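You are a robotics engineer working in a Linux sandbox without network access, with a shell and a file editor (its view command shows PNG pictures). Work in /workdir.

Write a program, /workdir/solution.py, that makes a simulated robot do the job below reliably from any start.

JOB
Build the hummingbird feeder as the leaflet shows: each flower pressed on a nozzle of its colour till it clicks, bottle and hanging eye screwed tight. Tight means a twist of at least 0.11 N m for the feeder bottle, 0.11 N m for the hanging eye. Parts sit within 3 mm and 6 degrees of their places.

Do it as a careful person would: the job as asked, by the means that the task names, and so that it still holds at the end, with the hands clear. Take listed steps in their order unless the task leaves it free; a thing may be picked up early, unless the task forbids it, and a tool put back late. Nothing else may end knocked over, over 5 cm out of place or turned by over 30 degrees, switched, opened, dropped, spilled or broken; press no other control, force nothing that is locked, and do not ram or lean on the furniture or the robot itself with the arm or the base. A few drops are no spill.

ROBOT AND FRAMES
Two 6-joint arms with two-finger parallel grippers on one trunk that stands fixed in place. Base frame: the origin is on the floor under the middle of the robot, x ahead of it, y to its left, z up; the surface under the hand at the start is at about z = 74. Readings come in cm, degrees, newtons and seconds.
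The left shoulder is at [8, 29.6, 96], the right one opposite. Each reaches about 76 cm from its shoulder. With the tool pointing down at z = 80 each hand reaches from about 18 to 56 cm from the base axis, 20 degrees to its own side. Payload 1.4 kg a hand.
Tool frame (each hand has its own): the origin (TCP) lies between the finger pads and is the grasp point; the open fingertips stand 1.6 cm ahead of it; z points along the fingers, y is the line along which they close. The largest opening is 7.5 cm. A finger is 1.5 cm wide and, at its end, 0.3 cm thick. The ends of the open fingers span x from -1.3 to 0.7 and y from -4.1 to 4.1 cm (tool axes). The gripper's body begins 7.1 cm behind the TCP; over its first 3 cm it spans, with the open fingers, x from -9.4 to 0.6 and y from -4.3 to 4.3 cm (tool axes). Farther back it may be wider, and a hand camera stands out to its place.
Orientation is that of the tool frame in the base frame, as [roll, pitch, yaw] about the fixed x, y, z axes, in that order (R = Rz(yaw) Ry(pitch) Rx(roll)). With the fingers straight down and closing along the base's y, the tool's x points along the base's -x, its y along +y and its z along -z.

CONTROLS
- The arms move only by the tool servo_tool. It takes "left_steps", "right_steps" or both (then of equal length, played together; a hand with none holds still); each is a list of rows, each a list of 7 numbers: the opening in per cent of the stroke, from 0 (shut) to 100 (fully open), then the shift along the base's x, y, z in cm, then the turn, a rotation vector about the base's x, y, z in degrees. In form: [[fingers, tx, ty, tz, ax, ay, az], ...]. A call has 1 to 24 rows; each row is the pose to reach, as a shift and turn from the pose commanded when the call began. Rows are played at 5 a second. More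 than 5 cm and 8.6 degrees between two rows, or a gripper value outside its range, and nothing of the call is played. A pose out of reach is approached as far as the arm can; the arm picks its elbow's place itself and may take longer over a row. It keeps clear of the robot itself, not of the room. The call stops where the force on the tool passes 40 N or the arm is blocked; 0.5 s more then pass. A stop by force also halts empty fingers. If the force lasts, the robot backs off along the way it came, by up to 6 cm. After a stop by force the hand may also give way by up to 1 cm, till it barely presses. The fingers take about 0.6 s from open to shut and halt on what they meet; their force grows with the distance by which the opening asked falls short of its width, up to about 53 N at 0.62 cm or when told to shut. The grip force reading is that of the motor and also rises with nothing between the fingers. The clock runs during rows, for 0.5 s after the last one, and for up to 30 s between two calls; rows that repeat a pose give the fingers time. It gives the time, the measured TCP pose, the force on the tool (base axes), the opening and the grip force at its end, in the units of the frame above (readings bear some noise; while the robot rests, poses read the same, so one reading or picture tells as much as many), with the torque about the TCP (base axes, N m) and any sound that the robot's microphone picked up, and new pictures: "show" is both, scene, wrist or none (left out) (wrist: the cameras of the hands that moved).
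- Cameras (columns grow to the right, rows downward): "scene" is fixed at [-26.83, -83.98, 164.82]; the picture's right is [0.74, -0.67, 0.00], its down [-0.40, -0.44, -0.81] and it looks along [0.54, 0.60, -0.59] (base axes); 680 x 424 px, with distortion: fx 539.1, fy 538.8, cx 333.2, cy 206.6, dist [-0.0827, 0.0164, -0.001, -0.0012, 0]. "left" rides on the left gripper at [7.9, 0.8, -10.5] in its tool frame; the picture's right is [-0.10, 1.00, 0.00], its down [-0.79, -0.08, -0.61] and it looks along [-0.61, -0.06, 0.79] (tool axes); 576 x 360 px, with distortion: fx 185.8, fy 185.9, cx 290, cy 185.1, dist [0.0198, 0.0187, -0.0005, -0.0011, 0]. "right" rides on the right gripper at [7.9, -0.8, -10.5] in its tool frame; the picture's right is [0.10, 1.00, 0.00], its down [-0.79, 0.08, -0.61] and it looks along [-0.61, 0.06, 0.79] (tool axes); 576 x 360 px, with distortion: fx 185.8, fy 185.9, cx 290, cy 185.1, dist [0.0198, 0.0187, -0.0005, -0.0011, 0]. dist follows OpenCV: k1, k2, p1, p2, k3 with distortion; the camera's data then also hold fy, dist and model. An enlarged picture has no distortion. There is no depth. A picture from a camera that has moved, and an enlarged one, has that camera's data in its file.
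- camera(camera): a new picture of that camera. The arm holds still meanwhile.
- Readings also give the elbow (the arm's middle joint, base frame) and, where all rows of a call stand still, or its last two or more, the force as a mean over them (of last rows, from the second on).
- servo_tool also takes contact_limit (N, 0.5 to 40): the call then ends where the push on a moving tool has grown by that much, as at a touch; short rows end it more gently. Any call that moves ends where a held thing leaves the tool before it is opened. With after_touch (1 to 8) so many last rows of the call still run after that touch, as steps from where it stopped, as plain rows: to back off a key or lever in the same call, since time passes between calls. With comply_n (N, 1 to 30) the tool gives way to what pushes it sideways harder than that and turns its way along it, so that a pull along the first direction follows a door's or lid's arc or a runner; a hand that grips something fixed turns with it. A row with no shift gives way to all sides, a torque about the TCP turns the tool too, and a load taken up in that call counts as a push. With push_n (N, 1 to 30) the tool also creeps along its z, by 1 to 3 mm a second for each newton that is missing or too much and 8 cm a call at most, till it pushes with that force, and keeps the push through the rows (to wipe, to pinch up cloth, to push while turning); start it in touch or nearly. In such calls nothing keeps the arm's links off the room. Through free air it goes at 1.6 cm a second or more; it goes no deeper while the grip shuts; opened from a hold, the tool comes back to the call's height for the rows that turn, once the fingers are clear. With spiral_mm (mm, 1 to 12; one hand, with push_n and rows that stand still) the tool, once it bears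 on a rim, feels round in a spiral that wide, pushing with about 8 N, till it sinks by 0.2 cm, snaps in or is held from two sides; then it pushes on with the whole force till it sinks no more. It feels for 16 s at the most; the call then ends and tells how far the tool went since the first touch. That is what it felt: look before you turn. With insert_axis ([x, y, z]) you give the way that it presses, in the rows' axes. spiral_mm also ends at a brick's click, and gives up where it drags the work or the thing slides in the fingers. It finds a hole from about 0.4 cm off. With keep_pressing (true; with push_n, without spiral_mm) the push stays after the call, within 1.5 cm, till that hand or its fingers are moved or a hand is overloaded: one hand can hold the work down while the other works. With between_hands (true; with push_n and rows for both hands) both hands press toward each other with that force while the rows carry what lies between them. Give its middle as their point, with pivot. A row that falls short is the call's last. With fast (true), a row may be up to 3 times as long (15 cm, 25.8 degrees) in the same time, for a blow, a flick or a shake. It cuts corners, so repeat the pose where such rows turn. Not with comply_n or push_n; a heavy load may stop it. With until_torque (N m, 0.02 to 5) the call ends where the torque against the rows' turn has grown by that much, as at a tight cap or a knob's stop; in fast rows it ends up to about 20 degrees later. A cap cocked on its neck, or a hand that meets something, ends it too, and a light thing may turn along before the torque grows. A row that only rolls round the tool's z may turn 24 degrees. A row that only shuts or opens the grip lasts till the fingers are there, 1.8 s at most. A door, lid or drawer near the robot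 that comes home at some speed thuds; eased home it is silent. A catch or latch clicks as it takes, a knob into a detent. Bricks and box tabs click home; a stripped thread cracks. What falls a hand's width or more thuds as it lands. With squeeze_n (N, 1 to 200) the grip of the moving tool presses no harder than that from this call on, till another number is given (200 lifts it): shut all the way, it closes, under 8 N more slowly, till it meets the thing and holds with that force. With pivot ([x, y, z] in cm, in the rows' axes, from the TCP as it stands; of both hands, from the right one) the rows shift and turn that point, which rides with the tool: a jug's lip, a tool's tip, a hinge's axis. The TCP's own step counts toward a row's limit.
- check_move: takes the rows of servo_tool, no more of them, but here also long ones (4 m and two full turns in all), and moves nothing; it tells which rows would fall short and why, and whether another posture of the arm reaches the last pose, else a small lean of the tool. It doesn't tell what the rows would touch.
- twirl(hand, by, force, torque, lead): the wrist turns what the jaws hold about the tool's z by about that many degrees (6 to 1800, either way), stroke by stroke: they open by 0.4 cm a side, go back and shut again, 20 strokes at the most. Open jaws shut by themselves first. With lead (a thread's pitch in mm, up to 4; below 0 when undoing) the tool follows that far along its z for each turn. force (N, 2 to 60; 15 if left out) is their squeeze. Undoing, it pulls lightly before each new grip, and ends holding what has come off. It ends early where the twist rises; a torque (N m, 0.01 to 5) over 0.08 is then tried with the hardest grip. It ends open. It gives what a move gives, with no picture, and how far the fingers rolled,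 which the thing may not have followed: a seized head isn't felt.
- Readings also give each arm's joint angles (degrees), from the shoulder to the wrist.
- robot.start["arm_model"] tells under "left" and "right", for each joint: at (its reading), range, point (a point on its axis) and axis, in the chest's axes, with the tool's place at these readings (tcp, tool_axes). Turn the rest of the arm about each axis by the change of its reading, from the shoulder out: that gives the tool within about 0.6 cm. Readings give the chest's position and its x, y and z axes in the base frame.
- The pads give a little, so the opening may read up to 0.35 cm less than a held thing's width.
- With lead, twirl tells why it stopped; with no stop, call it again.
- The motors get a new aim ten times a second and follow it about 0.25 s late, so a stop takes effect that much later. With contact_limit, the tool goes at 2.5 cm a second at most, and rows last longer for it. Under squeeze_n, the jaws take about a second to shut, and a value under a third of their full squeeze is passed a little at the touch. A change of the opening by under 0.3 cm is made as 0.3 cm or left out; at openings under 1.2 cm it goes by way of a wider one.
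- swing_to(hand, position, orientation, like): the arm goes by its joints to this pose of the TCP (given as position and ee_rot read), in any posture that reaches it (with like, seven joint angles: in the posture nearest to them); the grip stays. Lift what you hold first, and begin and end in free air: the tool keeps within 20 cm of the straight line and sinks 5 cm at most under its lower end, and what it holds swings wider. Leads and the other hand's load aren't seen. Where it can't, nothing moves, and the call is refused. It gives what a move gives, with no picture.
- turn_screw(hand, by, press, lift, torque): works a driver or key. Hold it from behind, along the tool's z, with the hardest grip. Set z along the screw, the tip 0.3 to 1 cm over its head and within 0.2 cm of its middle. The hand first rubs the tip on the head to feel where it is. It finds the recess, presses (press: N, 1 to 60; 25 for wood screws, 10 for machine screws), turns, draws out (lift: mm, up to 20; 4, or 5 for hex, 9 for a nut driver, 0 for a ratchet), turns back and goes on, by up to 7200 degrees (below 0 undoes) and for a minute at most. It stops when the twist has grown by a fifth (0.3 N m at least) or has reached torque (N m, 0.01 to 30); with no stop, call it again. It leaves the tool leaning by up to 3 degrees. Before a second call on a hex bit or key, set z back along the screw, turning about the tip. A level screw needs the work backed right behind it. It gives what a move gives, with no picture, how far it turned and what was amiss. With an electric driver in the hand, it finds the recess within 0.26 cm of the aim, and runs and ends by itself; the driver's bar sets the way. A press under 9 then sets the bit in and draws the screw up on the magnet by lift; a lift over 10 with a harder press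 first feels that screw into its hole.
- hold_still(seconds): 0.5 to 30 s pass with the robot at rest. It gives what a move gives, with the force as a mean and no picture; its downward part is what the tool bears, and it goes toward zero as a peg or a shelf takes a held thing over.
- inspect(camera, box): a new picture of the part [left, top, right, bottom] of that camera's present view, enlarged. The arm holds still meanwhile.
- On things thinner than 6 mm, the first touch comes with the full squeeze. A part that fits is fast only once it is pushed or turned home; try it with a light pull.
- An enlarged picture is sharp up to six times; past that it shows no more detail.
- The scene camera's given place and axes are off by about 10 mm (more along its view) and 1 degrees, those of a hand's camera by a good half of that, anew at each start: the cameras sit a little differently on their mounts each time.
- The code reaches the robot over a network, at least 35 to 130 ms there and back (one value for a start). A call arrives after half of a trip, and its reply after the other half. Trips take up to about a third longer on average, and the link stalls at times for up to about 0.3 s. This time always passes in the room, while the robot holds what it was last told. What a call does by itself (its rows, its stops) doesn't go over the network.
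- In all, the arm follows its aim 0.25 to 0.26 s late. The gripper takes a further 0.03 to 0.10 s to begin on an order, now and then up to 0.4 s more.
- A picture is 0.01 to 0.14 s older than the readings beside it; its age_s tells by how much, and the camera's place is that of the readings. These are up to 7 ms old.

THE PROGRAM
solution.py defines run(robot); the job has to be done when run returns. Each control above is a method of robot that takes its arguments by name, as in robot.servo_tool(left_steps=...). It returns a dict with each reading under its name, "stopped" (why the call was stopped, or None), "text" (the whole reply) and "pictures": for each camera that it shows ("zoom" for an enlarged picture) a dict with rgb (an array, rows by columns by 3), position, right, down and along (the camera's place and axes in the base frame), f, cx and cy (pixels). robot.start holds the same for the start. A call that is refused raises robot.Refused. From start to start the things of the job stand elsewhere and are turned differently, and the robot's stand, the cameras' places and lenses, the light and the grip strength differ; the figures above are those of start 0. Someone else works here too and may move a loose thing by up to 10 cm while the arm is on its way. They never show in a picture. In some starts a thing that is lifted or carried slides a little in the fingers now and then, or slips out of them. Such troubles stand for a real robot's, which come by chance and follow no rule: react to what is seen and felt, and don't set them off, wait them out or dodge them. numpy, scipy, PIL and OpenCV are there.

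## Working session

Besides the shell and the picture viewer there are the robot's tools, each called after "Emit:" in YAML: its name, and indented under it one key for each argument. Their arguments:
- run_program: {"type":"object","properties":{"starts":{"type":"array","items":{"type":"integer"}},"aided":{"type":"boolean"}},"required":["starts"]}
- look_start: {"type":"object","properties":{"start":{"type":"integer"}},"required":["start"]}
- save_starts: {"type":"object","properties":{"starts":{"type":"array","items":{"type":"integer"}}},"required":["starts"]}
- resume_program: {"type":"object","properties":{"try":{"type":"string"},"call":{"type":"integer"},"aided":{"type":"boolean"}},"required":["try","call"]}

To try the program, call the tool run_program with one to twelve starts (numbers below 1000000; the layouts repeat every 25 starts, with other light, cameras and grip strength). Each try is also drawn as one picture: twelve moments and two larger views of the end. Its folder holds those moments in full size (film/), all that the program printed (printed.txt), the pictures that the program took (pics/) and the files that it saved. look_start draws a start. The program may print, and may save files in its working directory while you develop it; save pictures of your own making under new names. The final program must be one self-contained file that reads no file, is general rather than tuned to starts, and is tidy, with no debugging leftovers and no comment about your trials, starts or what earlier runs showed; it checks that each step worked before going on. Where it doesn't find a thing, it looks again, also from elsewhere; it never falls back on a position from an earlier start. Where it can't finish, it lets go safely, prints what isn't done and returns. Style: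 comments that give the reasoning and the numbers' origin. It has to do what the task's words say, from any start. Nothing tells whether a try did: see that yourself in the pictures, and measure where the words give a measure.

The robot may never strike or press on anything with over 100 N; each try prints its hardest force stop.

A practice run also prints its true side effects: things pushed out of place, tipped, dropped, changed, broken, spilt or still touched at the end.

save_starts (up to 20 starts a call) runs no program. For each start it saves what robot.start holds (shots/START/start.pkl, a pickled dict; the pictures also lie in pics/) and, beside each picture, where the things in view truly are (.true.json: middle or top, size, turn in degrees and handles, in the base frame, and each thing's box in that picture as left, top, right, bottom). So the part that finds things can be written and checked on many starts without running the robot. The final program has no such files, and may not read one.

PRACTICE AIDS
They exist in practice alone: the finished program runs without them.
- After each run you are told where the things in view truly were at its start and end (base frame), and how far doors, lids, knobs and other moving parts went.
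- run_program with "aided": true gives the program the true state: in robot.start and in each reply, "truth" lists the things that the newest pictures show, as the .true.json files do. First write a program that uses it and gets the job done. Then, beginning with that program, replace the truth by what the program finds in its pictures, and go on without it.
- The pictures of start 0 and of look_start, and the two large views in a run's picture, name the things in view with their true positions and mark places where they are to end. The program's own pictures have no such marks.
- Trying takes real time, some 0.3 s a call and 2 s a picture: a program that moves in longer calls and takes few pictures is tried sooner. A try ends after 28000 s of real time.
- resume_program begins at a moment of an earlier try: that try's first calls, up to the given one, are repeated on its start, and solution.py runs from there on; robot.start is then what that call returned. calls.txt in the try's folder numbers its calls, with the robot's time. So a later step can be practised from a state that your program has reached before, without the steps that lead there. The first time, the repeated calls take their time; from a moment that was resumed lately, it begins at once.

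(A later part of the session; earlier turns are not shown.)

```bash
cd /workdir; cat src/50_arm.py src/60_bench.py
```

```text
# -------------------------------------------------------------------- arms

FULL_GAP = 7.5
# N m per radian, from the force readings against the joints' lag behind their commands.
JOINT_STIFFNESS = np.array([80, 80, 80, 10, 10, 10])
# What may be wrong in an arm's readings, as (usual value, deviation): the joints' zeros, the
# seat of its foot, the seat of the gripper, sag under its own weight, and a rest that changes
# with the posture. Together they make the 2 to 6 degrees that the readings are said to be off.
ARM_ERRORS = np.array([(0, 2.2)] * 6
                      + [(0, .8), (0, .8), (0, .6), (-.4, 1), (-1.3, 1), (0, 1)]
                      + [(.1, .15), (0, .15), (-.35, .15), (0, .5), (-.3, .5), (0, .5)]
                      + [(.3, .4), (.3, .4), (.5, .6), (.4, .5)]
                      + [(0, .1)] * 3 + [(0, .25)] * 3)


class Arm:
    """One arm: where its tool truly is, and moves that allow for the joints' friction.

    A joint comes to rest behind its command by `slack` (half of its dead band) in the way it
    last moved, and by `bias` whichever way it moved. Both are added to every command.
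    """

    def __init__(self, robot, beliefs, side):
        self.robot, self.beliefs, self.side = robot, beliefs, side
        self.own = beliefs.add(ARM_ERRORS[:, 1], ARM_ERRORS[:, 0])
        self.foot = pose(arm_foot(side) - 6 * UP)
        self.slack, self.bias, self.way = np.array([.27, .8, .55, .35, .35, .45]), np.zeros(6), np.zeros(6)
        self.q, self.opening, self.held, self.heard = None, FULL_GAP, None, ''
        self.read(robot.start)
        self.command = self.aim = self.q
        mount = inverse(forward(side, self.q)) @ picture_pose(robot.start['pictures'][side])
        self.camera = Camera(beliefs, side, self, mount, 0.5, 0.6)

    def read(self, reply):
        turn = Rotation.from_euler('xyz', reply[self.side + '_ee_rot'], degrees=True).as_matrix()
        q = joints_for(self.side, pose(reply[self.side + '_position'], turn))
        if self.q is not None:
            keep = np.exp(-length(q - self.q) / 30)
            self.beliefs.fade(self.own[22:], keep, (1 - keep ** 2) * np.diag(ARM_ERRORS[22:, 1] ** 2))
        self.q, self.gap, self.reply = q, reply[self.side + '_finger_gap'], reply
        return reply

    def numbers(self):
        return self.own

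    def pose(self, x=None, q=None):
        """The true pose of the tool at the joint readings q."""
        errors, q = (self.beliefs.x if x is None else x)[self.own], self.q if q is None else q
        places, tool = skeleton(self.side, q)
        levers = (apply(tool, [-4, 0, -9.5]) - places) @ rz(q[0]) / 30
        q = q + errors[:6] + np.r_[0, errors[18:22] * [*levers[:3, 0], -levers[3, 1]], 0]
        T = self.foot @ pose(errors[6:9], rot(errors[9:12])) @ inverse(self.foot) @ forward(self.side, q)
        return nudged(T @ pose(errors[12:15], rot(errors[15:18])), errors[22:])

    @property
    def place(self):
        return self.pose()[:3, 3]

    def joints(self, T, rounds=2):
        """The joint readings at which the tool truly has the pose T."""
        q = joints_for(self.side, T)
        for _ in range(rounds):
            q = joints_for(self.side, T @ inverse(self.pose(q=q)) @ forward(self.side, q))
        return q

    def bearing(self, point):
        return heading(point[:2] - self.foot[:2, 3])

    def distance(self, point):
        return length(point[..., :2] - self.foot[:2, 3])

    def bodies(self, with_links):
        solids = [(finger_solids(self.gap) + [PALM], self.pose())]
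        if with_links:
            T = self.pose()
            chain = [self.foot[:3, 3] - 3 * UP, *skeleton(self.side, self.q)[0], apply(T, [-4.4, 0, -10])]
            links = [rod(a, b, 4.5) for a, b in zip(chain, chain[1:])]
            solids.append((links + [rod(apply(T, [0, 0, -12]), apply(T, CAMERA_PLACE), 1.8)], np.eye(4)))
        return solids

    def send(self, poses, **options):
        """Play commanded poses as rows, in as many calls as it takes; returns the last reply."""
        for first in range(0, len(poses), 24):
            start, batch = forward(self.side, self.command), poses[first:first + 24]
            rows = [[100 * self.opening / FULL_GAP, *change_between(start, T).tolist()] for T in batch]
            reply = self.read(self.robot.servo_tool(**{self.side + '_steps': rows}, **options))
            self.command = joints_for(self.side, batch[-1])
            self.heard += reply.get('heard') or ''
            if reply['stopped']:
                self.command, self.aim, self.way = self.q + self.bias, self.q, np.zeros(6)
                break
        return reply

    def follow(self, path, pace=3.5, push=None, fast=False):
        """Go through the joint readings in `path`, at most `pace` cm and 7 degrees a row.

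        `push` is the force in N with which the tool shall bear down meanwhile; it is 0 for a
        move that may end in a touch and None for one through free air.
        """
        poses, command, here = [], self.command, self.aim
        moved = np.zeros(6, bool)
        for q in path:
            way = np.where(np.abs(q - here) > 0.1, np.sign(q - here), self.way)
            moved = (np.abs(q - here) > 0.5) | moved & (way == self.way)
            aim = np.clip(q + self.bias + way * self.slack + self.strain(q, push), JOINT_LOW - 3, JOINT_HIGH + 1)
            poses += self.rows_between(command, aim, pace, 20 if fast else 7)
            command, here, self.way = aim, q, way
        self.aim = here
        reply = self.send(poses + poses[-1:], **({'fast': True} if fast else {}))
        if push is None and not reply['stopped']:
            if np.abs(here - self.q).max() < 1.5:
                self.bias = np.clip(self.bias + 0.6 * moved * (here - self.q), -1.5, 1.5)
            else:
                # So far off in free air, the command was not where it was believed to be.
                self.command = self.q + self.bias + self.way * self.slack
            self.aim = self.q
        return reply

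    def strain(self, q, push):
        """How far each joint's command must lead for a force straight down at the TCP."""
        if not push:
            return 0
        levers = slopes(lambda q: forward(self.side, q)[2, 3], q) * np.degrees(0.01)
        return np.degrees(-push * levers / JOINT_STIFFNESS)

    def rows_between(self, a, b, pace, turn=7):
        count = 1
        while True:
            poses = [forward(self.side, q) for q in np.linspace(a, b, count + 1)]
            steps = np.array([change_between(A, B) for A, B in zip(poses, poses[1:])])
            excess = max(length(steps[:, :3]).max() / pace, length(steps[:, 3:]).max() / turn)
            if excess <= 1:
                return poses[1:]
            count = int(count * excess) + 1

    def line(self, T):
        """Joint readings along the straight way to T."""
        start = self.pose(q=self.aim)
        change = change_between(start, T)
        count = int(1 + max(length(change[:3]) / 2, length(change[3:]) / 10))
        return [self.joints(nudged(start, change * (k + 1) / count)) for k in range(count)]

    def slide(self, T, pace=1.0, push=None):
        return self.follow(self.line(T), pace, push)

    def settle(self, T, onward, tolerance=0.12):
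        """Come to T with every joint's slack taken up in the way it must move next, along `onward`."""
        for _ in range(4):
            q = self.joints(T)
            way = np.where(self.joints(shifted(T, onward)) >= q, 1, -1)
            self.follow([q - 0.7 * way, q], 1.5)
            miss = self.place - T[:3, 3]
            if length(np.cross(miss, unit(onward))) < tolerance and length(miss) < 2.5 * tolerance:
                break

    def grip(self, opening, **options):
        self.opening = float(np.clip(opening, 0, FULL_GAP))
        return self.send([forward(self.side, self.command)] * 3, **options)

    def learn_slack(self):
        """Rock all joints by more than their dead band and see how far they stay behind."""
        middle, lags = self.command, []
        for way in (1, -1, 1, -1):
            self.send(self.rows_between(self.command, middle + way * np.array([2, 2, -2, 2, -2, 2]), 1.5))
            lags.append(self.command - self.q)
        self.slack = 0.25 * self.slack + 0.75 * np.abs(np.array([1, -1, 1, -1]) @ lags) / 4
        self.bias, self.aim = np.mean(lags, 0), self.q


# ------------------------------------------------- looking and finding room

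# About how many cm the hand moves for a degree of each joint.
JOINT_SWEEP = np.array([.8, .7, .55, .4, .3, .2])


class Bench:
    """The robot at its table: what it believes, how it looks, and how it gets about."""

    def __init__(self, robot):
        self.robot, self.beliefs = robot, Beliefs()
        self.left, self.right = self.arms = [Arm(robot, self.beliefs, side) for side in SIDE]
        self.scene = Camera(self.beliefs, 'scene', None, picture_pose(robot.start['pictures']['scene']), 1.2, 1.0)
        self.lenses = {camera.name: View(robot.start['pictures'][camera.name], camera)
                       for camera in (self.scene, self.left.camera, self.right.camera)}
        parts = [BASIN, COVER, HOOD, BOTTLE, CUP, EYE] + [YELLOW_FLOWER] * 3 + [WHITE_FLOWER] * 3
        self.things = [Thing(self.beliefs, part) for part in parts]
        self.basin, self.cover, self.hood, self.bottle, self.cup, self.eye, *self.flowers = self.things
        self.strangers, self.random = [], np.random.default_rng(0)

    def other(self, arm):
        return self.right if arm is self.left else self.left

    def lens(self, camera):
        """The camera's plain view as it would be now, for working out what it would show."""
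        view = self.lenses[camera.name]
        view.T = camera.pose()
        return view

    def picture(self, camera, points=None):
        """A new picture, enlarged to the given points if there are any."""
        if points is None:
            return View(self.robot.camera(camera=camera.name)['pictures'][camera.name], camera)
        lens = self.lens(camera)
        pixels = np.clip(lens.pixels(points), 0, lens.size)
        # Beyond 6 times, or 32 pixels to the cm, there is no more detail than the shapes have.
        least = max(1 / 6, lens.scale(np.mean(points, 0)) / 32)
        half = lens.size / 2 * np.clip(((np.ptp(pixels, axis=0) + 12) / lens.size).max(), least, 1)
        middle = np.clip((pixels.min(0) + pixels.max(0)) / 2, half, lens.size - half)
        box = np.r_[middle - half, middle + half].astype(int).tolist()
        return View(self.robot.inspect(camera=camera.name, box=box)['pictures']['zoom'], camera)

    def bodies(self, camera, without=()):
        """All that may stand before or behind a thing in that camera's pictures."""
        bodies = [(thing.part.solids, thing.pose()) for thing in self.things if thing.known and thing not in without]
        for arm in self.arms:
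            bodies += arm.bodies(with_links=arm is not camera.parent)
        return bodies + [([PLATFORM], np.eye(4))]

    def match(self, view, thing):
        """Fit a thing's outline in a view, within what is believed of both."""
        view.T = view.camera.pose()
        effect, doubt = self.beliefs.doubt(thing, view.camera, thing.about)
        # No single picture is trusted beyond 0.2 mm and a sixth of a pixel, or 0.3 % in depth.
        ray = thing.middle - view.place
        doubt[:3, :3] += np.eye(3) * (0.02 + 0.16 / view.scale(thing.middle)) ** 2 + np.outer(ray, ray) * 0.003 ** 2
        doubt[3:, 3:] += np.eye(3) * 0.2 ** 2
        return effect, Fit(view, thing.part.solids, thing.about, thing.pose(), doubt, self.bodies(view.camera, [thing]))

    def measure(self, view, thing, least=0.55):
        """Learn from a thing's outline in a view; false if it is not there."""
        effect, fit = self.match(view, thing)
        if fit.quality < least or fit.surprise > 4.5:
            return False
        self.beliefs.learn(effect, fit)
        return True

    def measure_all(self, view, things):
        """Measure those things that the view takes in, large ones first; returns those seen."""
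        things = [t for t in things if t.known and view.shows(view.pixels(t.middle), -3 * view.scale(t.middle))]
        things.sort(key=lambda t: -t.part.radius * view.scale(t.middle))
        return [thing for thing in things if self.measure(view, thing)]

    def look(self, camera, *things):
        """Measure things in one picture enlarged to them; true if all were seen."""
        view = self.picture(camera, np.vstack([apply(t.pose(), t.part.skin) for t in things]))
        return all([self.measure(view, thing) for thing in things])

    def find_fingers(self, arm):
        """The camera sits up to a cm off its given place: fit it to the fingers that it sees."""
        hand = Node(self.beliefs, arm, np.eye(4), np.zeros(6))
        seen = 0
        for opening in (FULL_GAP, 2.5):
            arm.grip(opening)
            view = self.picture(arm.camera, apply(arm.pose(), grid([-3, 1.5], [-opening / 2 - 2.5, opening / 2 + 2.5], [-2, 2])))
            effect, doubt = self.beliefs.doubt(hand, arm.camera, hand.about)
            doubt += np.diag([0.02] * 3 + [0.1] * 3) ** 2
            fit = Fit(view, finger_solids(arm.gap), hand.about, arm.pose(), doubt, [([PALM], arm.pose())])
            if fit.quality > 0.55:
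                self.beliefs.learn(effect, fit)
                seen += 1
        return seen == 2

    def obstacles(self, arm, ignore=()):
        """(pose inverse, bulk cylinders) of all that this arm and its load must not touch."""
        found = [(inverse(t.pose()), t.part.bulk) for t in self.things
                 if t.known and t not in ignore and arm not in t.carriers()]
        return found + [(inverse(pose([x, y, TABLE_Z])), np.array([(r, 0, h)])) for x, y, r, h in self.strangers]

    def load(self, arm):
        """Points on all that the arm carries, in its tool frame."""
        back = inverse(arm.pose())
        return np.vstack([np.zeros((0, 3))] + [apply(back @ t.pose(), t.part.skin) for t in self.things if arm in t.carriers()])

    def room(self, arm, T, obstacles, gap, load=np.zeros((0, 3)), fingers=True):
        """The least distance of hand, forearm and load from table, platform and obstacles."""
        tips = np.vstack([finger_points(gap), load]) if fingers else load
        elbow, pitch = skeleton(arm.side, joints_for(arm.side, T))[0][1:3]
        points = np.vstack([apply(T, HAND_BALLS[:, :3]), np.linspace(elbow, pitch, 7), apply(T, tips)])
        radii = np.r_[HAND_BALLS[:, 3], np.full(7, 4.0), np.zeros(len(tips))]
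        plate = np.maximum(PLATFORM.corners.min(0) - points, points - PLATFORM.corners.max(0))
        gaps = np.minimum(points[:, 2] - TABLE_Z, length(np.maximum(plate, 0)) - 0.5)
        return min((gaps - radii).min(), distance_to(obstacles, points, radii))

    def route(self, arm, T, wanted):
        """Joint readings on a way to T that keeps `wanted` cm of room, or None.

        Where the straight way is barred, trees grow from both ends till they meet (RRT-connect).
        """
        obstacles, load, gap = self.obstacles(arm), self.load(arm), max(arm.gap, arm.opening * (arm.held is None))
        start, goal, ends = arm.q, arm.joints(T), [arm.pose(), T]
        rooms = [self.room(arm, end, obstacles, gap, load) for end in ends]

        def free(q):
            # Near either end, the need grows from the room that this end has.
            here = arm.pose(q=q)
            needs = [room - 0.3 + 0.25 * length(here[:3, 3] - end[:3, 3]) for room, end in zip(rooms, ends)]
            return self.room(arm, here, obstacles, gap, load) >= min(wanted, *needs)

        def steps(a, b):
            return np.linspace(a, b, int(2 + length((b - a) * JOINT_SWEEP) / 1.5))[1:]

        def grow(tree, target):
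            way = min(tree, key=lambda way: length((way[-1] - target) * JOINT_SWEEP))
            for k, q in enumerate(itertools.takewhile(free, steps(way[-1], target))):
                way = way + [q]
                if k % 3 == 2:
                    tree.append(way)
            return way

        trees = [[[start]], [[goal]]]
        for k in range(300):
            target = start + self.random.random() * (goal - start) + self.random.normal(size=6) * min(6 + k, 25)
            first = grow(trees[k % 2], np.clip(target, JOINT_LOW + 2, JOINT_HIGH - 2) if k else goal)
            second = grow(trees[1 - k % 2], first[-1])
            if np.allclose(first[-1], second[-1]):
                way = (first + second[::-1])[::-1 if k % 2 else 1]
                for _ in range(40 if k else 0):
                    i, j = sorted(self.random.integers(len(way), size=2))
                    cut = list(steps(way[i], way[j]))
                    if len(cut) < j - i and all(map(free, cut)):
                        way[i + 1:j + 1] = cut
                return way[2:-1:2] + [goal] if k else [goal]
        return None

    def travel(self, arm, T):
        way = self.route(arm, T, 2.0) or self.route(arm, T, 1.0)
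        if way is None:
            raise Trouble(f'no free way for the {arm.side} hand')
        reply = arm.follow(way)
        if reply['stopped'] or length(arm.place - T[:3, 3]) > 2:
            raise Trouble(f'the {arm.side} hand was stopped on its way')

    def park(self, arm):
        """Out to the side, clear of the other arm and of the scene camera's view."""
        T = pose([16, 55 * SIDE[arm.side], 99], hand_axes(70 * SIDE[arm.side]))
        if length(arm.place - T[:3, 3]) > 3:
            self.travel(arm, T)

    def take_turn(self, arm):
        """Only one arm at a time works over the table."""
        self.park(self.other(arm))


def distance_to(obstacles, points, radii=0.0):
    least = np.inf
    for back, bulk in obstacles:
        local = apply(back, points)
        out = length(local[:, :2])[:, None] - bulk[:, 0]
        over = np.maximum(bulk[:, 1] - local[:, 2:], local[:, 2:] - bulk[:, 2])
        gaps = np.hypot(np.maximum(out, 0), np.maximum(over, 0)) + np.minimum(np.maximum(out, over), 0)
        least = min(least, (gaps.min(1) - radii).min())
    return least
```

```bash
cd /workdir; cat src/70_handling.py; cat dev/harness.py dev/xl.py; cat dev/mk dev/lg
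```

```text
# ------------------------------------------------------ picking and placing

# The middle of the pads' tips in the tool frame.
PAD_TIP = np.array([-0.15, 0, 1.52])
CARRY_FORCE = 20
TILTS = (0, 10, -10, 20, -20, 30, -30, 38, 44, 48, 52)
# Where an upright part is taken: height on its axis, width there, how far the tips go past.
GRIPS = {BASIN: (4.4, 3.18, 1.3), COVER: (1.3, 4.5, .65), HOOD: (2.85, 2.7, .65), CUP: (1.3, 4.4, .8),
         YELLOW_FLOWER: (1.78, 3.11, .8), WHITE_FLOWER: (1.78, 3.11, .8), BOTTLE: (9.7, 5.6, 1.3), EYE: (2.69, 1.0, .9)}


class Grasp:
    """Fingers `width` apart along `across`, their tips `depth` past `point`, tilted about `across`."""

    def __init__(self, point, across, width, depth, tilt, cost=0.0):
        down = unit(-UP + across * across[2])
        R = rot(-tilt * across) @ np.c_[np.cross(across, down), across, down]
        self.T = pose(point - R @ (PAD_TIP - depth * UP), R)
        self.point, self.width, self.cost = point, width, cost + angle_between(R[:, 2], -UP)
        self.opening = min(FULL_GAP, width + 1.5)


def grasps(thing, tilts=TILTS):
    """The ways to take a thing as it stands or lies."""
    T, part = thing.pose(), thing.part
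    axis = T[:3, 2]
    height, width, depth = GRIPS[part]
    if axis[2] > 0.9:
        # A flower sits firmly with one petal on one pad and two on the other; the eye by its flats.
        step = {72: 36, 180: 180}.get(part.period, 15)
        holds = [(apply(T, height * UP), rz(heading(T[:3, 0]) + a)[:, 0], width, depth, 0) for a in range(0, 360, step)]
    else:
        level = unit(np.cross(UP, axis))
        if part is BOTTLE:
            holds = [(apply(T, 8.5 * UP), rot(axis * lean) @ level, 5.6, .9, 0) for lean in range(-30, 31, 10)]
        else:
            holds = [(apply(T, .55 * UP), level, 2.4, .6, 0)]
        holds += [(point, -across, *rest) for point, across, *rest in holds]
    return [Grasp(point, across, width, depth, tilt, cost) for point, across, width, depth, cost in holds for tilt in tilts]


def backed_off(T, rise):
    """The tool drawn back, half along its fingers and half upwards, until it is `rise` higher."""
    way = UP - T[:3, 2] * (T[2, 2] < -0.5)
    return shifted(T, way * rise / way[2])


class Handling(Bench):

    def rank(self, arm, options, rise, gap, ignore, load=np.zeros((0, 3)), above=backed_off):
        """The best of (cost, tool pose, anything) options that the arm reaches with room to spare,
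        there and `rise` above; as (cost, tool pose, anything), or None."""
        reachable = []
        for cost, T, extra in options:
            if leeway(joints_for(arm.side, T)) > -6:
                spare = min(leeway(arm.joints(U, 1)) for U in (T, above(T, rise)))
                if spare > 2:
                    q = arm.joints(T, 1)
                    reachable.append((cost + 0.04 * abs(q[5]) + 0.05 * abs(q[4]) + 1.5 * max(0, 8 - spare), T, extra))
        others, all_of_them = self.obstacles(arm, ignore), self.obstacles(arm)
        best = None
        for cost, T, extra in sorted(reachable, key=lambda option: option[0]):
            if best is not None and cost >= best[0]:
                break
            # The fingers are meant to come close to the table and to the things in `ignore`.
            body = min(self.room(arm, U, all_of_them, gap, fingers=False) for U in (T, above(T, rise)))
            tips = distance_to(others, apply(T, np.vstack([finger_points(gap), load])))
            cost += 15 * max(0, 1.2 - body) + 15 * max(0, 0.8 - tips)
            if body > 0.35 and tips > 0.15 and (best is None or cost < best[0]):
                best = cost, T, extra
        return best

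    def plan_grasp(self, arm, thing, **limits):
        options = [(g.cost, g.T, g) for g in grasps(thing, **limits)]
        return self.rank(arm, options, self.rise(thing), options[0][2].opening, self.family(thing))

    def family(self, thing):
        """A thing with all that it rests on and all that rests on those."""
        root = [t for t in [thing] + thing.carriers() if isinstance(t, Thing)][-1]
        return [t for t in self.things if t is root or t.known and root in t.carriers()]

    @staticmethod
    def rise(thing):
        """How far above its grasp the hand waits and looks: the tips then clear the thing by a cm."""
        return 4.7 if thing.part is BOTTLE and thing.pose()[2, 2] < 0.9 else 3.2

    def pick(self, arm, thing, force=CARRY_FORCE, **limits):
        self.take_turn(arm)
        rise = self.rise(thing)
        for attempt in range(4):
            plan = self.plan_grasp(arm, thing, **limits)
            if plan is None:
                raise Trouble(f'no grasp for the {thing.name}')
            grasp = plan[2]
            hover = backed_off(grasp.T, rise)
            change = change_between(arm.pose(), hover)
            if attempt and length(change[:3]) < 1 and length(change[3:]) < 8:
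                break
            arm.opening = grasp.opening
            self.travel(arm, hover)
            if not self.look(arm.camera, thing):
                raise Trouble(f'the {thing.name} is not where it was')
        arm.settle(hover, grasp.T[:3, 3] - hover[:3, 3])
        arm.slide(grasp.T)
        arm.grip(0, squeeze_n=force)
        if abs(arm.gap - grasp.width + 0.1) > 0.45:
            raise Trouble(f'the fingers closed to {arm.gap} cm on the {thing.name}')
        # Closing centres the thing between the pads; it may have turned a little about their line.
        held = inverse(arm.pose()) @ thing.pose()
        held[1, 3] -= apply(inverse(arm.pose()), grasp.point)[1]
        thing.put(arm, held, [.15, .08, .15, 1, 2, 3])
        arm.held = thing
        arm.slide(hover, 1.5)
        if not self.look(arm.camera, thing):
            raise Trouble(f'the {thing.name} is not in the hand')

    def holding_pose(self, thing, T):
        """The tool pose that gives the held thing the pose T."""
        return T @ inverse(thing.local())

    def plan_placing(self, arm, seat, rise, ignore=(), spins=range(0, 360, 10)):
        thing = arm.held
        options = [(0, self.holding_pose(thing, seat @ pose(R=rz(spin))), spin) for spin in spins]
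        plan = self.rank(arm, options, rise, arm.gap + 1.2, ignore, self.load(arm), lambda T, rise: shifted(T, rise * UP))
        if plan is None:
            raise Trouble(f'the {thing.name} cannot be brought to its place')
        return plan[2]

    def let_go(self, arm, parent, deviation):
        thing, arm.held = arm.held, None
        thing.put(parent, thing.pose() if parent is None else inverse(parent.pose()) @ thing.pose(), deviation)
        arm.grip(arm.gap + 1.2)
        return thing

    def set_down(self, arm, spot):
        """Stand the held thing upright on the table."""
        thing = arm.held
        seat = pose([*spot, TABLE_Z])
        seat = seat @ pose(R=rz(self.plan_placing(arm, seat, 2)))
        self.travel(arm, self.holding_pose(thing, shifted(seat, 2 * UP)))
        self.look(arm.camera, thing)
        arm.settle(self.holding_pose(thing, shifted(seat, 1.2 * UP)), -UP, 0.3)
        arm.slide(self.holding_pose(thing, shifted(seat, -0.15 * UP)), 0.5, push=0)
        place = thing.place
        self.let_go(arm, None, np.zeros(6))
        thing.put(None, pose([*place[:2], TABLE_Z], seat[:3, :3]), on_table(0.3, 5))
        arm.slide(backed_off(arm.pose(), self.rise(thing)), 1.5)
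        return self.look(arm.camera, thing)


# ================= development harness (never part of the final program) =================
import pickle, time, os, traceback
np.set_printoptions(precision=2, suppress=True, linewidth=200)
PARTS={'basin':BASIN,'cover':COVER,'hood':HOOD,'bottle':BOTTLE,'cup':CUP,'eye':EYE}
def true_part(t):
    n=t['name'].split()[-1]
    if n=='flower': return WHITE_FLOWER if 'white' in t['name'] else YELLOW_FLOWER
    return PARTS.get(n)
def true_pose(t):
    n=t['name'].split()[-1]
    R=rz(t['yaw']-(90 if n=='eye' else 18 if n=='flower' else 0))@ry(t['tilt'])
    return pose(np.array(t['centre'])-R@[0,0,t['size'][2]/2],R)
class Tap:
    def __init__(s,robot,n=0): s.r,s.start,s.n,s.truth,s.clock,s.last=robot,robot.start,n,robot.start.get('truth'),0,robot.start
    def __getattr__(s,name):
        if name.startswith('__') or name=='r': raise AttributeError(name)
        f=getattr(s.r,name)
        def call(**kw):
            t=time.time(); r=f(**kw); s.n+=1; STAT[name]=STAT.get(name,np.zeros(2))+[1,time.time()-t]
            if r.get('truth'): s.truth=r['truth']
            s.clock=r.get('clock',s.clock); s.last=r
            extra={k:v for k,v in r.items() if not k.startswith(('left_','right_','chest','clock','pictures','text','truth','stopped','taken')) and 'times; it' not in k and 'joints allow' not in k}
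            if name in('twirl','hold_still'):
                h=kw.get('hand','right'); print(f'   [{s.n}]',{k:v for k,v in kw.items() if 'steps' not in k},'z',r[h+'_position'][2],'F',r[h+'_force'],'T',r[h+'_torque'],'gap',r[h+'_finger_gap'],r[h+'_finger_force'])
            if r.get('stopped') or extra: print(f'   [{s.n}] {name}',r.get('stopped'),extra)
            return r
        return call
    def __getstate__(s): return dict(n=s.n)
STAT={}; LAGS=[]; SHOTS=[]; VERBOSE=[True]; TRACE=[True]
def overlay(view,fits,label):
    k=2 if view.focal[0]<300 else 1
    im=cv2.resize(view.raw[...,::-1],None,fx=k,fy=k,interpolation=cv2.INTER_CUBIC)
    for U,ok in fits:
        for u,o in zip(U,ok): cv2.circle(im,(int(((u[0]+.5)*k-.5)*16),int(((u[1]+.5)*k-.5)*16)),14,(0,255,0) if o else (255,0,255),-1,cv2.LINE_AA,4)
    cv2.putText(im,label,(4,16),0,.55,(0,255,255),1); return im
def install(tap):
    os.makedirs('ov',exist_ok=True)
    v0=View.__init__; f0=Fit.__init__
    def vinit(s,picture,camera):
        v0(s,picture,camera); s.raw=picture['rgb']; s.picture=picture; s.n=tap.n; s.marks=[]
    def finit(s,view,solids,about,expected,doubt,others):
        t=time.time(); f0(s,view,solids,about,expected,doubt,others); STAT['fit']=STAT.get('fit',np.zeros(2))+[1,time.time()-t]
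        name=next((p.name for p in (*PARTS.values(),YELLOW_FLOWER,WHITE_FLOWER) if p.solids is solids),'fingers')
        SHOTS.append(dict(n=view.n,cam=view.camera.name,C=view.T.copy(),pic=view.picture,name=name,expected=expected,doubt=doubt,T=s.T,quality=s.quality,count=s.count,about=about,others=[(next((p.name for p in (*PARTS.values(),YELLOW_FLOWER,WHITE_FLOWER) if p.solids is b),None) or [(type(k).__name__,k.colour,getattr(k,'corners',None),getattr(k,'profile',None),getattr(k,'T',None)) for k in b],T) for b,T in others]))
        if s.count:
            o=s.outline()
            if len(o):
                U=view.pixels(apply(s.T,o.local)); E,w=o.edges(U,2.); view.marks.append((U,(length(E-U)<s.tolerance*1.3)&(w>.3)))
                cv2.imwrite(f'ov/{view.n:04d}.jpg',overlay(view,view.marks,f'{view.n} {view.camera.name}'))
        if VERBOSE[0] and s.count: print(f'      fit[{view.n}] {view.camera.name} {name} n{s.count} q{s.quality:.2f} s{s.surprise:.1f} d{s.change} sd{np.sqrt(np.diag(doubt))[:3]} -> {np.sqrt(np.diag(s.covariance))[:3]}')
    s0=Arm.send
    def send(s,poses,**o):
        r=s0(s,poses,**o)
        LAGS.append((s.side,s.command,s.q,r[s.side+'_force'],r[s.side+'_torque']))
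        if TRACE[0]:
            h=s.side; d=change_between(poses[-1],forward(h,s.q))
            print(f'   [{tap.n}] {h[0]} n{len(poses)} at{s.place} off{d[:3]} F{r[h+"_force"]} T{r[h+"_torque"]} g{s.gap}',o or '',r.get('heard') or '')
        return r
    Arm.send=send
    r0=Bench.route
    def route(s,arm,T,w):
        t=time.time(); way=r0(s,arm,T,w); STAT['route']=STAT.get('route',np.zeros(2))+[1,time.time()-t]
        if way is None or len(way)>1: print('   route',w,round(time.time()-t,1),way and (len(way),[forward(arm.side,q)[:3,3].astype(int).tolist() for q in way[::5]]))
        return way
    Bench.route=route
    View.__init__=vinit; Fit.__init__=finit
def seed(job,tap,noise=.7):
    """start from the truth, blurred"""
    rng=np.random.default_rng(0); free=[t for t in job.things if not t.known]
    for t in tap.truth:
        part=true_part(t)
        if part is None:
            if 'dish' in t['name'] and not job.strangers: job.strangers.append((*t['centre'][:2],t['size'][0]/2,4.5))
            continue
        if any(k.part is part and k.known and length(k.middle-t['centre'])<3.5 for k in job.things): continue
        th=next((k for k in free if k.part is part),None)
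        if th: free.remove(th); th.put(None,shifted(true_pose(t),np.r_[rng.normal(size=2)*noise,0]),on_table(1.,6) if part is not EYE else [1,1,.05,2,2,6])
def compare(job,tap):
    for t in tap.truth:
        part=true_part(t); c=[k for k in job.things if k.part is part and k.known]
        if c:
            k=min(c,key=lambda k:length(k.middle-t['centre'])); print('   ',k.name,'true',t['centre'],t['yaw'],t['tilt'],'err',k.middle-t['centre'],'axis',round(angle_between(k.pose()[:3,2],true_pose(t)[:3,2]),1))
def show_truth(tap,*names):
    print('   truth:','; '.join(f"{t['name']} {t['centre']} y{t['yaw']} t{t['tilt']}" for t in tap.truth or [] if any(n in t['name'] for n in names)))
def snap(job,tap,label,camera=None,points=None):
    v=job.picture(camera or job.scene,points); cv2.imwrite(f'ov/{v.n:04d}.jpg',overlay(v,[],f'{v.n} {label}')); return v
def freeze(job):
    for v in job.lenses.values(): v.rgb=v.tints=v.raw=None
    for a in job.arms: a.reply={k:v for k,v in a.reply.items() if k!='pictures'}
def state_of(job):
    def ref(o): return None if o is None else ('arm',o.side) if isinstance(o,Arm) else ('thing',job.things.index(o))
    def plain(o): return {k:v for k,v in vars(o).items() if k in('q','opening','slack','bias','way','command','aim','gap','T','own')}
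    return dict(x=job.beliefs.x,P=job.beliefs.P,scene=job.scene.T,strangers=job.strangers,extra={k:v for k,v in vars(job).items() if isinstance(v,(int,float,bool,str,np.ndarray))},
        arms=[(plain(a),a.camera.T,ref(a.held)) for a in job.arms],things=[(plain(t),ref(t.parent),{k:v for k,v in vars(t).items() if isinstance(v,(int,float,bool))}) for t in job.things])
def restore(job,S):
    def deref(r): return None if r is None else getattr(job,r[1]) if r[0]=='arm' else job.things[r[1]]
    job.beliefs.x,job.beliefs.P,job.scene.T,job.strangers=S['x'],S['P'],S['scene'],S['strangers']; vars(job).update(S['extra'])
    for a,(d,T,h) in zip(job.arms,S['arms']): vars(a).update(d); a.aim=d.get('aim',a.q); a.camera.T=T; a.held=deref(h)
    for t,(d,p,e) in zip(job.things,S['things']): vars(t).update(d); vars(t).update(e); t.parent=deref(p)
def checkpoint(job,tap,name):
    S=state_of(job); S['n']=tap.n; S['pictures']=job.first_pictures
    pickle.dump(S,open(f'cp_{name}.pkl','wb')); print(f'CHECKPOINT {name} call {tap.n} clock {tap.clock}')
def begin(robot,cls,resume=None):
    tap=Tap(robot); install(tap)
    if resume:
        S=pickle.load(open(resume,'rb')); tap.start=dict(robot.start); tap.start['pictures']=S['pictures']; tap.n=S['n']
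        for side in SIDE:
            for k,v in (('_ee_rot',[180,0,180]),('_position',[30,20*SIDE[side],96]),('_finger_gap',7.5)): tap.start.setdefault(side+k,v)
    job=cls(tap); job.first_pictures=tap.start['pictures']
    if resume: restore(job,S)
    return job,tap
def run(robot):
    import sys
    t=time.time(); out=sys.stdout; sys.stdout=open('log.txt','w',buffering=1); err=''
    try: experiment(robot)
    except Exception: err=traceback.format_exc()[-900:]; print(err)
    print('stat',{k:v.round().tolist() for k,v in STAT.items()},'real',round(time.time()-t))
    pickle.dump([k for k in SHOTS if k['count']],open('shots.pkl','wb'))
    pickle.dump(LAGS,open('lags.pkl','wb'))
    sys.stdout=out; print(err or ''.join(open('log.txt').readlines()[-2:]))
def align(job,arm,host,seat,entry,ignore,spins=range(0,360,10)):
    thing=arm.held
    spin=job.plan_placing(arm,host.pose()@seat@pose(entry*UP),.8,ignore,spins)
    at=lambda h: job.holding_pose(thing,host.pose()@shifted(seat,h*UP)@pose(R=rz(spin)))
    job.travel(arm,at(entry+1.5)); print('q',arm.q,'tilt',angle_between(arm.pose()[:3,2],-UP))
    job.measure_all(job.picture(arm.camera),job.family(host)+[thing])
    arm.settle(at(entry+.6),-UP)
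    job.measure_all(job.picture(arm.camera),job.family(host)+[thing])
    rel=lambda: apply(inverse(host.pose()@seat),thing.place)
    print('rel',rel(),'tilt',angle_between(thing.pose()[:3,2],UP))
    if length(rel()[:2])>.1: arm.settle(at(entry+.6),-UP,.08); print('rel',rel())
    return at,rel
def erecting(job,arm,thing,most):
    axis=thing.pose()[:3,2]
    options=[(.3*g.cost+angle_between(g.T[:3,2],-axis),g.T,g) for g in grasps(thing,TILTS+(-38,-44)) if angle_between(g.T[:3,2],-axis)<most]
    return job.rank(arm,options,job.rise(thing),options[0][2].opening,job.family(thing))
#!/bin/bash
cd /workdir; cat src/*.py dev/harness.py dev/xl.py dev/$1 > solution.py; python3 -m pyflakes solution.py 2>/dev/null | grep -v "redefinition" ; python3 -c "import ast;ast.parse(open('solution.py').read())"
#!/bin/bash
# lg RUN [grep -v pattern]
cut -c1-${3:-200} /workdir/runs/$1*/log.txt | grep -v "${2:-^$}"
```

```bash
cd /workdir; cat dev/x1.py dev/x2.py dev/x3.py dev/x4.py dev/x5.py
```

```text
def experiment(robot):
    job,tap=begin(robot,Bench)
    for arm in job.arms: job.park(arm)
    snap(job,tap,'scene'); seed(job,tap)
    for arm in job.arms:
        s=SIDE[arm.side]; job.take_turn(arm)
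        def view_pose(bearing,r,z,tilt,roll=0): return pose(np.r_[arm.foot[:2,3],0]+rz(bearing)@[r,0,z],hand_axes(bearing,tilt)@rz(roll))
        job.travel(arm,view_pose(0,30,96,0)); arm.learn_slack(); print(arm.slack,arm.bias)
        print('fingers',job.find_fingers(arm),job.beliefs.x[arm.camera.own])
        for b,r,z,tilt in ((-35*s,36,97,15),(-5*s,38,97,20),(-25*s,42,88,10)):
            job.travel(arm,view_pose(b,r,z,tilt)); v=job.picture(arm.camera); seed(job,tap); job.measure_all(v,job.things)
    job.park(job.right)
    job.measure_all(job.picture(job.scene),job.things); compare(job,tap); checkpoint(job,tap,'cal')
def align(job,arm,host,seat,entry,ignore):
    thing=arm.held
    spin=job.plan_placing(arm,host.pose()@seat,entry+.8,ignore)
    at=lambda h: job.holding_pose(thing,host.pose()@shifted(seat,h*UP)@pose(R=rz(spin)))
    job.travel(arm,at(entry+1.5))
    job.measure_all(job.picture(arm.camera),job.family(host)+[thing])
    arm.settle(at(entry+.6),-UP)
    job.measure_all(job.picture(arm.camera),job.family(host)+[thing])
    rel=lambda: apply(inverse(host.pose()@seat),thing.place)
    print('rel',rel(),'tilt',angle_between(thing.pose()[:3,2],UP))
    if length(rel()[:2])>.1: arm.settle(at(entry+.6),-UP,.08); print('rel',rel())
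    return at,rel
def experiment(robot):
    job,tap=begin(robot,Handling,'/workdir/runs/009_start10/cp_cal.pkl')
    job.pick(job.right,job.basin); print('down',job.set_down(job.right,[30,-4])); show_truth(tap,'basin')
    arm=job.left
    job.pick(arm,job.cover); show_truth(tap,'cover')
    at,rel=align(job,arm,job.basin,pose(2.6*UP),2.85,[job.basin]); show_truth(tap,'cover','basin')
    arm.slide(at(-.6),.25,contact_limit=6); print('rel',rel())
    snap(job,tap,'on',arm.camera); show_truth(tap,'cover','basin')
    job.let_go(arm,job.basin,[.2,.2,.2,1,1,3]); arm.slide(backed_off(arm.pose(),4))
    job.measure_all(job.picture(arm.camera),[job.basin,job.cover]); show_truth(tap,'cover','basin'); print(job.cover.local())
    checkpoint(job,tap,'cover')
def experiment(robot):
    job,tap=begin(robot,Handling,'/workdir/runs/010_start10/cp_cover.pkl')
    arm=job.left; job.cover.put(job.basin,pose([0,0,2.6],job.cover.local()[:3,:3]),[.15,.15,.05,.3,.3,2]); job.basin.unsettle(on_table(.3,0))
    fl=sorted([f for f in job.flowers if f.part is WHITE_FLOWER],key=lambda f:arm.distance(f.place))
    ks=sorted((1,3,5),key=lambda k:arm.distance(apply(job.cover.pose(),nozzle_place(k))))
    for i,(f,k) in enumerate(zip(fl[:2],ks)):
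        job.pick(arm,f); show_truth(tap,'white')
        at,rel=align(job,arm,job.cover,pose(nozzle_place(k)),.9,[job.cover,job.basin])
        job.look(arm.camera,f); print('rel',rel()); show_truth(tap,'cover','white')
        arm.slide(at(-.3),.15,contact_limit=4); print('rel',rel())
        snap(job,tap,'on',arm.camera,apply(f.pose(),f.part.skin*1.6)); show_truth(tap,'cover','white')
        if i==0:
            for n in (8,15,22,30):
                r=push(arm,n); print('rel',rel()); snap(job,tap,f'push{n}',arm.camera,apply(f.pose(),f.part.skin*1.6)); show_truth(tap,'cover','white')
                if 'click' in r['text']: print(r['text']); break
            job.let_go(arm,job.cover,[.2,.2,.2,1,1,3]); arm.slide(backed_off(arm.pose(),3))
        else:
            job.let_go(arm,job.cover,[.2,.2,.2,1,1,3]); arm.slide(backed_off(arm.pose(),2))
            job.basin.unsettle(on_table(.3,0)); job.measure_all(job.picture(arm.camera),job.family(f)); show_truth(tap,'cover','white')
            arm.grip(0); R=arm.pose()[:3,:3]; top=lambda h: pose(apply(f.pose(),(2+h)*UP)-R@PAD_TIP,R)
            arm.settle(top(.6),-UP); arm.slide(top(-2.5),.15); print(arm.reply['text'],apply(inverse(f.pose()),apply(arm.pose(),PAD_TIP)))
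            snap(job,tap,'pressed',arm.camera); show_truth(tap,'cover','white')
            arm.slide(top(3))
        job.basin.unsettle(on_table(.3,0)); job.measure_all(job.picture(arm.camera),job.family(f)); show_truth(tap,'cover','white','basin'); print(f.local()[:3,3]-nozzle_place(k))
    checkpoint(job,tap,'flower')
def experiment(robot):
    r=robot.start; print(r['text'][:1500])
    def go(rows,**kw):
        r=robot.servo_tool(left_steps=rows,**kw); print(kw,rows[-1],r['left_position'],r['left_force'],r['left_finger_gap']); return r
    print(robot.hold_still(seconds=1)['text'][:400])
    go([[0,0,0,0,0,0,0]]*3)
    go([[56,0,0,0,0,0,0]]*3)
    for k in range(4): go([[56,0,0,1,0,0,0]]*2)
def experiment(robot):
    job,tap=begin(robot,Handling,'/workdir/runs/010_start10/cp_cover.pkl')
    job.cover.put(job.basin,pose([0,0,2.6],job.cover.local()[:3,:3]),[.15,.15,.05,.3,.3,2]); job.basin.unsettle(on_table(.3,0))
    arm=job.right; b=job.bottle; plain=job.plan_grasp
    job.plan_grasp=lambda arm,thing: erecting(job,arm,thing,75)
    job.pick(arm,b,30); show_truth(tap,'bottle'); print('in hand',angle_between(arm.pose()[:3,2],-b.pose()[:3,2]))
    print('down',job.set_down(arm,[42,-38])); show_truth(tap,'bottle'); snap(job,tap,'scene')
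    job.plan_grasp=plain; GRIPS[BOTTLE]=(9.9,5.6,1.2); job.rise=lambda t:3.6
    job.pick(arm,b,30,tilts=(0,)); show_truth(tap,'bottle')
    at,rel=align(job,arm,job.basin,pose(4.35*UP),1.1,[job.cover,job.basin]); show_truth(tap,'bottle','basin')
    for h in (.6,0,-1):
        arm.slide(at(h),.2,True); print('rel',rel()); snap(job,tap,'on',job.scene,apply(b.pose(),b.part.skin*1.2)); show_truth(tap,'bottle','basin')
    snap(job,tap,'on',arm.camera); checkpoint(job,tap,'on')
```

```bash
cd /workdir; cat dev/x6.py dev/x7.py dev/x8.py dev/x9.py dev/core.py dev/off.py dev/ov
```

```text
def experiment(robot):
    job,tap=begin(robot,Handling,'/workdir/runs/014_start10/cp_on.pkl')
    arm=job.right; b=job.bottle; TRACE[0]=False; VERBOSE[0]=False
    def tr(label=''):
        r=arm.reply; job.picture(job.scene,apply(job.basin.pose(),np.r_[BASIN.skin,[[0,0,20]]])); t={k['name'].split()[-1]:k for k in tap.truth}
        print(tap.n,label,f"q{arm.q[5]:.0f} z{arm.place[2]:.2f} F{r['right_force']} Tz{r['right_torque'][2]} basin{t['basin']['centre']} y{t['basin']['yaw']} t{t['basin']['tilt']} bot z{t['bottle']['centre'][2]} rel{(t['basin']['yaw']-t['bottle']['yaw'])%360}",r.get('heard') or '')
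    def arc(T,until,step):
        path=[]
        while True:
            U=pose(T[:3,3],rz(step*(len(path)+1))@T[:3,:3]); q=arm.joints(U)
            if (q[5]-until)*step>0: return path
            path.append(q)
    T=arm.pose(); T[:3,:3]=turn_onto(T[:3,2],-UP)@T[:3,:3]
    for k,push in enumerate((8,8,8,8,8,8,12,20)):
        arm.slide(T,1,push); tr(f'push{push}')
        path=arc(T,-108,-7); n=100 if k<3 else 8
        for i in range(0,len(path),n): arm.follow(path[i:i+n],3,push); tr()
        T=arm.pose(q=arm.aim); T[:3,3]=arm.place; arm.slide(T,1,0); arm.grip(7.3)
        arm.follow(arc(T,108,18),fast=True)
        job.basin.unsettle(on_table(.4,0)); job.cover.unsettle([0,0,0,0,0,20]); job.measure_all(job.picture(arm.camera),[job.basin,job.cover])
        T=arm.pose(); T[:3,:3]=turn_onto(T[:3,2],-UP)@T[:3,:3]; print('off',job.basin.place-T[:3,3],'cover yaw',heading(job.cover.pose()[:3,0]))
        T[:2,3]=job.basin.place[:2]; T[2,3]=89.7-.23*k if k<5 else 88.7; arm.settle(T,-UP,.2)
        arm.grip(0,squeeze_n=40); T[:3,3]=arm.place
        if k==5: checkpoint(job,tap,'turned')
def experiment(robot):
    job,tap=begin(robot,Handling,'/workdir/runs/018_start10/cp_turned.pkl')
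    arm=job.right; b=job.bottle; arm.held=None; arm.grip(7.3); b.put(job.basin,pose(4.4*UP),[.03,.03,.05,.2,.2,0]); arm.slide(shifted(arm.pose(),8.5*UP),3)
    job.cover.put(job.basin,pose(2.62*UP,job.basin.pose()[:3,:3].T@rz(116)),[.1,.1,.03,.2,.2,5]); job.basin.unsettle(on_table(.3,0))
    tower=lambda: snap(job,tap,'tower',job.scene,apply(job.basin.pose(),grid([-6,6],[-6,6],[12,26])))
    for thing,z,entry in ((job.hood,10.3,4.5),(job.cup,13.7,2.9)):
        job.pick(arm,thing); show_truth(tap,thing.name)
        at,rel=align(job,arm,b,pose(z*UP),entry+(1.8 if thing is job.hood else 0),[b]); tower(); show_truth(tap,thing.name,'bottle')
        for h in (entry-.7,-.4):
            arm.slide(at(h),.5,0); print('rel',rel())
            if rel()[2]>h+.45 and h>0: raise Trouble('missed')
        job.let_go(arm,b,[.05,.05,.3,1,1,0]); arm.slide(backed_off(arm.pose(),4),2); job.basin.unsettle(on_table(.3,0))
        job.measure_all(job.picture(arm.camera),job.family(b)); print(thing.local()[:3,3]); show_truth(tap,thing.name,'bottle')
    checkpoint(job,tap,'cup')
    e=job.eye; job.plan_grasp=lambda arm,thing: erecting(job,arm,thing,90)
    job.pick(arm,e,30); show_truth(tap,'eye'); print('in hand',angle_between(arm.pose()[:3,2],-e.pose()[:3,2])); checkpoint(job,tap,'eye')
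    at,rel=align(job,arm,b,pose(16.6*UP),0,[b]); tower(); show_truth(tap,'eye','bottle')
    arm.slide(at(-.5),.25,0); print('rel',rel()); tower(); show_truth(tap,'eye','bottle'); checkpoint(job,tap,'eyeon')
    job.let_go(arm,b,[.05,.05,.3,1,1,3]); tower(); show_truth(tap,'eye','bottle')
def experiment(robot):
    job,tap=begin(robot,Handling,'/workdir/runs/022_start10/cp_eye.pkl')
    arm=job.right; b=job.bottle; e=job.eye
    tower=lambda: snap(job,tap,'tower',job.scene,apply(job.basin.pose(),grid([-4,4],[-4,4],[17,26])))
    at,rel=align(job,arm,b,pose(16.6*UP),0,[b,job.cup]); tower(); show_truth(tap,'eye','bottle')
    arm.slide(at(-.5),.25,0); print('rel',rel()); tower(); show_truth(tap,'eye','bottle'); checkpoint(job,tap,'eyeon')
    job.let_go(arm,b,[.05,.05,.3,1,1,3]); tower(); show_truth(tap,'eye','bottle')
    arm.slide(backed_off(arm.pose(),3),1.5); tower(); show_truth(tap,'eye','bottle'); checkpoint(job,tap,'eyefree')
def experiment(robot):
    job,tap=begin(robot,Handling,'/workdir/runs/023_start10/cp_eyefree.pkl')
    arm=job.right; b=job.bottle; e=job.eye; TRACE[0]=False
    def tr(label=''):
        r=arm.reply; snap(job,tap,label,job.scene,apply(job.basin.pose(),np.r_[BASIN.skin,[[0,0,25]]])); t={k['name'].split()[-1]:k for k in tap.truth}; t.setdefault('eye',dict(centre=[0]*3,yaw=0))
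        print(tap.n,label,f"q{arm.q[5]:.0f} z{arm.place[2]:.2f} g{arm.gap} F{r['right_force']} Tz{r['right_torque'][2]} basin{t['basin']['centre']} y{t['basin']['yaw']} t{t['basin']['tilt']} eye z{t['eye']['centre'][2]} rel{(t['bottle']['yaw']-t['eye']['yaw'])%360} bot{(t['basin']['yaw']-t['bottle']['yaw'])%360}",r.get('heard') or '')
    def arc(T,until,step):
        path=[]
        while True:
            U=pose(T[:3,3],rz(step*(len(path)+1))@T[:3,:3]); q=arm.joints(U)
            if (q[5]-until)*step>0: return path
            path.append(q)
    e.put(b,pose(16.6*UP,rz(heading(e.local()[:3,0]))),[.03,.03,.05,.3,.3,3])
    def plan():
        gs=[g for g in grasps(e,(0,)) if arm.joints(g.T)[5]<110]; return max(gs,key=lambda g:arm.joints(g.T)[5])
    for k,push in enumerate((8,8,8,8,8,8,20)):
        arm.opening=3.6
        if k==0:
            job.travel(arm,shifted(plan().T,2.8*UP)); print(arm.q)
        job.basin.unsettle(on_table(.4,0)); e.unsettle([0,0,.1,0,0,5]); job.measure_all(job.picture(arm.camera),job.family(e)); job.look(arm.camera,e); VERBOSE[0]=False
        T=plan().T; print('off',T[:3,3]-arm.place,rotvec(T[:3,:3]@arm.pose()[:3,:3].T))
        arm.settle(shifted(T,.3*UP),-UP,.15); arm.slide(T)
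        arm.grip(0,squeeze_n=40); T=pose(arm.place,T[:3,:3]); rel=inverse(arm.pose())@e.pose()
        arm.slide(T,1,push); tr(f'push{push}')
        path=arc(T,-108,-7); n=100 if k<2 else 9
        for i in range(0,len(path),n): arm.follow(path[i:i+n],3,push); tr()
        T=arm.pose(q=arm.aim); T[:3,3]=arm.place; arm.slide(T,1,0)
        L=inverse(b.pose())@arm.pose()@rel; e.put(b,pose(L[2,3]*UP,rz(heading(L[:3,0]))),[.03,.03,.1,.3,.3,5]); arm.grip(3.8)
        goal=arm.joints(plan().T)[5]; arm.follow(arc(T,goal,18),fast=True)
import glob,pickle,sys,time
exec(''.join(open(f).read() for f in sorted(glob.glob('/workdir/src/*.py'))))
np.set_printoptions(precision=2,suppress=True,linewidth=200)
from mont import mont
ALL={p.name:p for p in (BASIN,COVER,HOOD,BOTTLE,CUP,EYE,YELLOW_FLOWER,WHITE_FLOWER)}
class Fixed:
    def __init__(s,T,name='x'): s.T,s.name=T,name
    def pose(s,x=None): return s.T
def view_of(pic,T=None):
    v=View(pic,Fixed(picture_pose(pic) if T is None else T)); v.raw=pic['rgb']; return v
def others_of(sh):
    return [(ALL[b].solids if isinstance(b,str) else [Block(c,co) if k=='Block' else Lathe(c,pr,T2) for k,c,co,pr,T2 in b],T) for b,T in sh['others']]
def crop(view,fit,size=330,label='',span=None):
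    c=apply(fit.T,fit.about); o=fit.outline(); U=view.pixels(apply(fit.T,o.local)); u=view.pixels(c)
    if len(o): u=(U.min(0)+U.max(0))/2; span=span or np.ptp(U,axis=0).max()*1.15+8
    k=size/(span or 60); M=np.array([[k,0,size/2-k*u[0]],[0,k,size/2-k*u[1]]]); im=cv2.warpAffine(view.raw[...,::-1],M,(size,size),flags=cv2.INTER_CUBIC)
    if len(o):
        E,w=o.edges(U,2.)
        for p,ok in zip(U@M[:,:2].T+M[:,2],(length(E-U)<fit.tolerance*1.3)&(w>.3)): cv2.circle(im,(int(p[0]*16),int(p[1]*16)),16,(0,255,0) if ok else (255,0,255),-1,cv2.LINE_AA,4)
    cv2.putText(im,label,(4,14),0,.45,(0,255,255),1); return im
from core import *
exec(open('/workdir/dev/harness.py').read()); exec(open('/workdir/dev/xl.py').read())
def offline(cp,cls):
    S=pickle.load(open(cp,'rb')); st=dict(pictures=S['pictures'])
    for side in SIDE: st.update({side+'_ee_rot':[180,0,180],side+'_position':[30,20*SIDE[side],96],side+'_finger_gap':7.5})
    job=cls(type('R',(),dict(start=st))); restore(job,S); return job
#!/usr/bin/env python3
# ov RUN cols width call numbers or ranges...
import sys,glob,cv2,os
sys.path.insert(0,'/workdir/dev')
from mont import mont
run=sorted(glob.glob(f'/workdir/runs/{sys.argv[1]}*'))[-1];cols,w=int(sys.argv[2]),int(sys.argv[3]);ims=[]
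fs=sorted(glob.glob(run+'/ov/*.jpg'))
for a in sys.argv[4:]:
    lo,hi=map(int,(a+'-'+a).split('-')[:2])
    for f in fs:
        if lo<=int(os.path.basename(f)[:4])<=hi:
            im=cv2.imread(f);ims.append(cv2.resize(im,(w,int(w*.625)),interpolation=cv2.INTER_AREA))
print(len(ims),[os.path.basename(f)[:4] for f in fs][-60:] if not ims else '');mont(ims,cols,'/workdir/pics/a.png')
```

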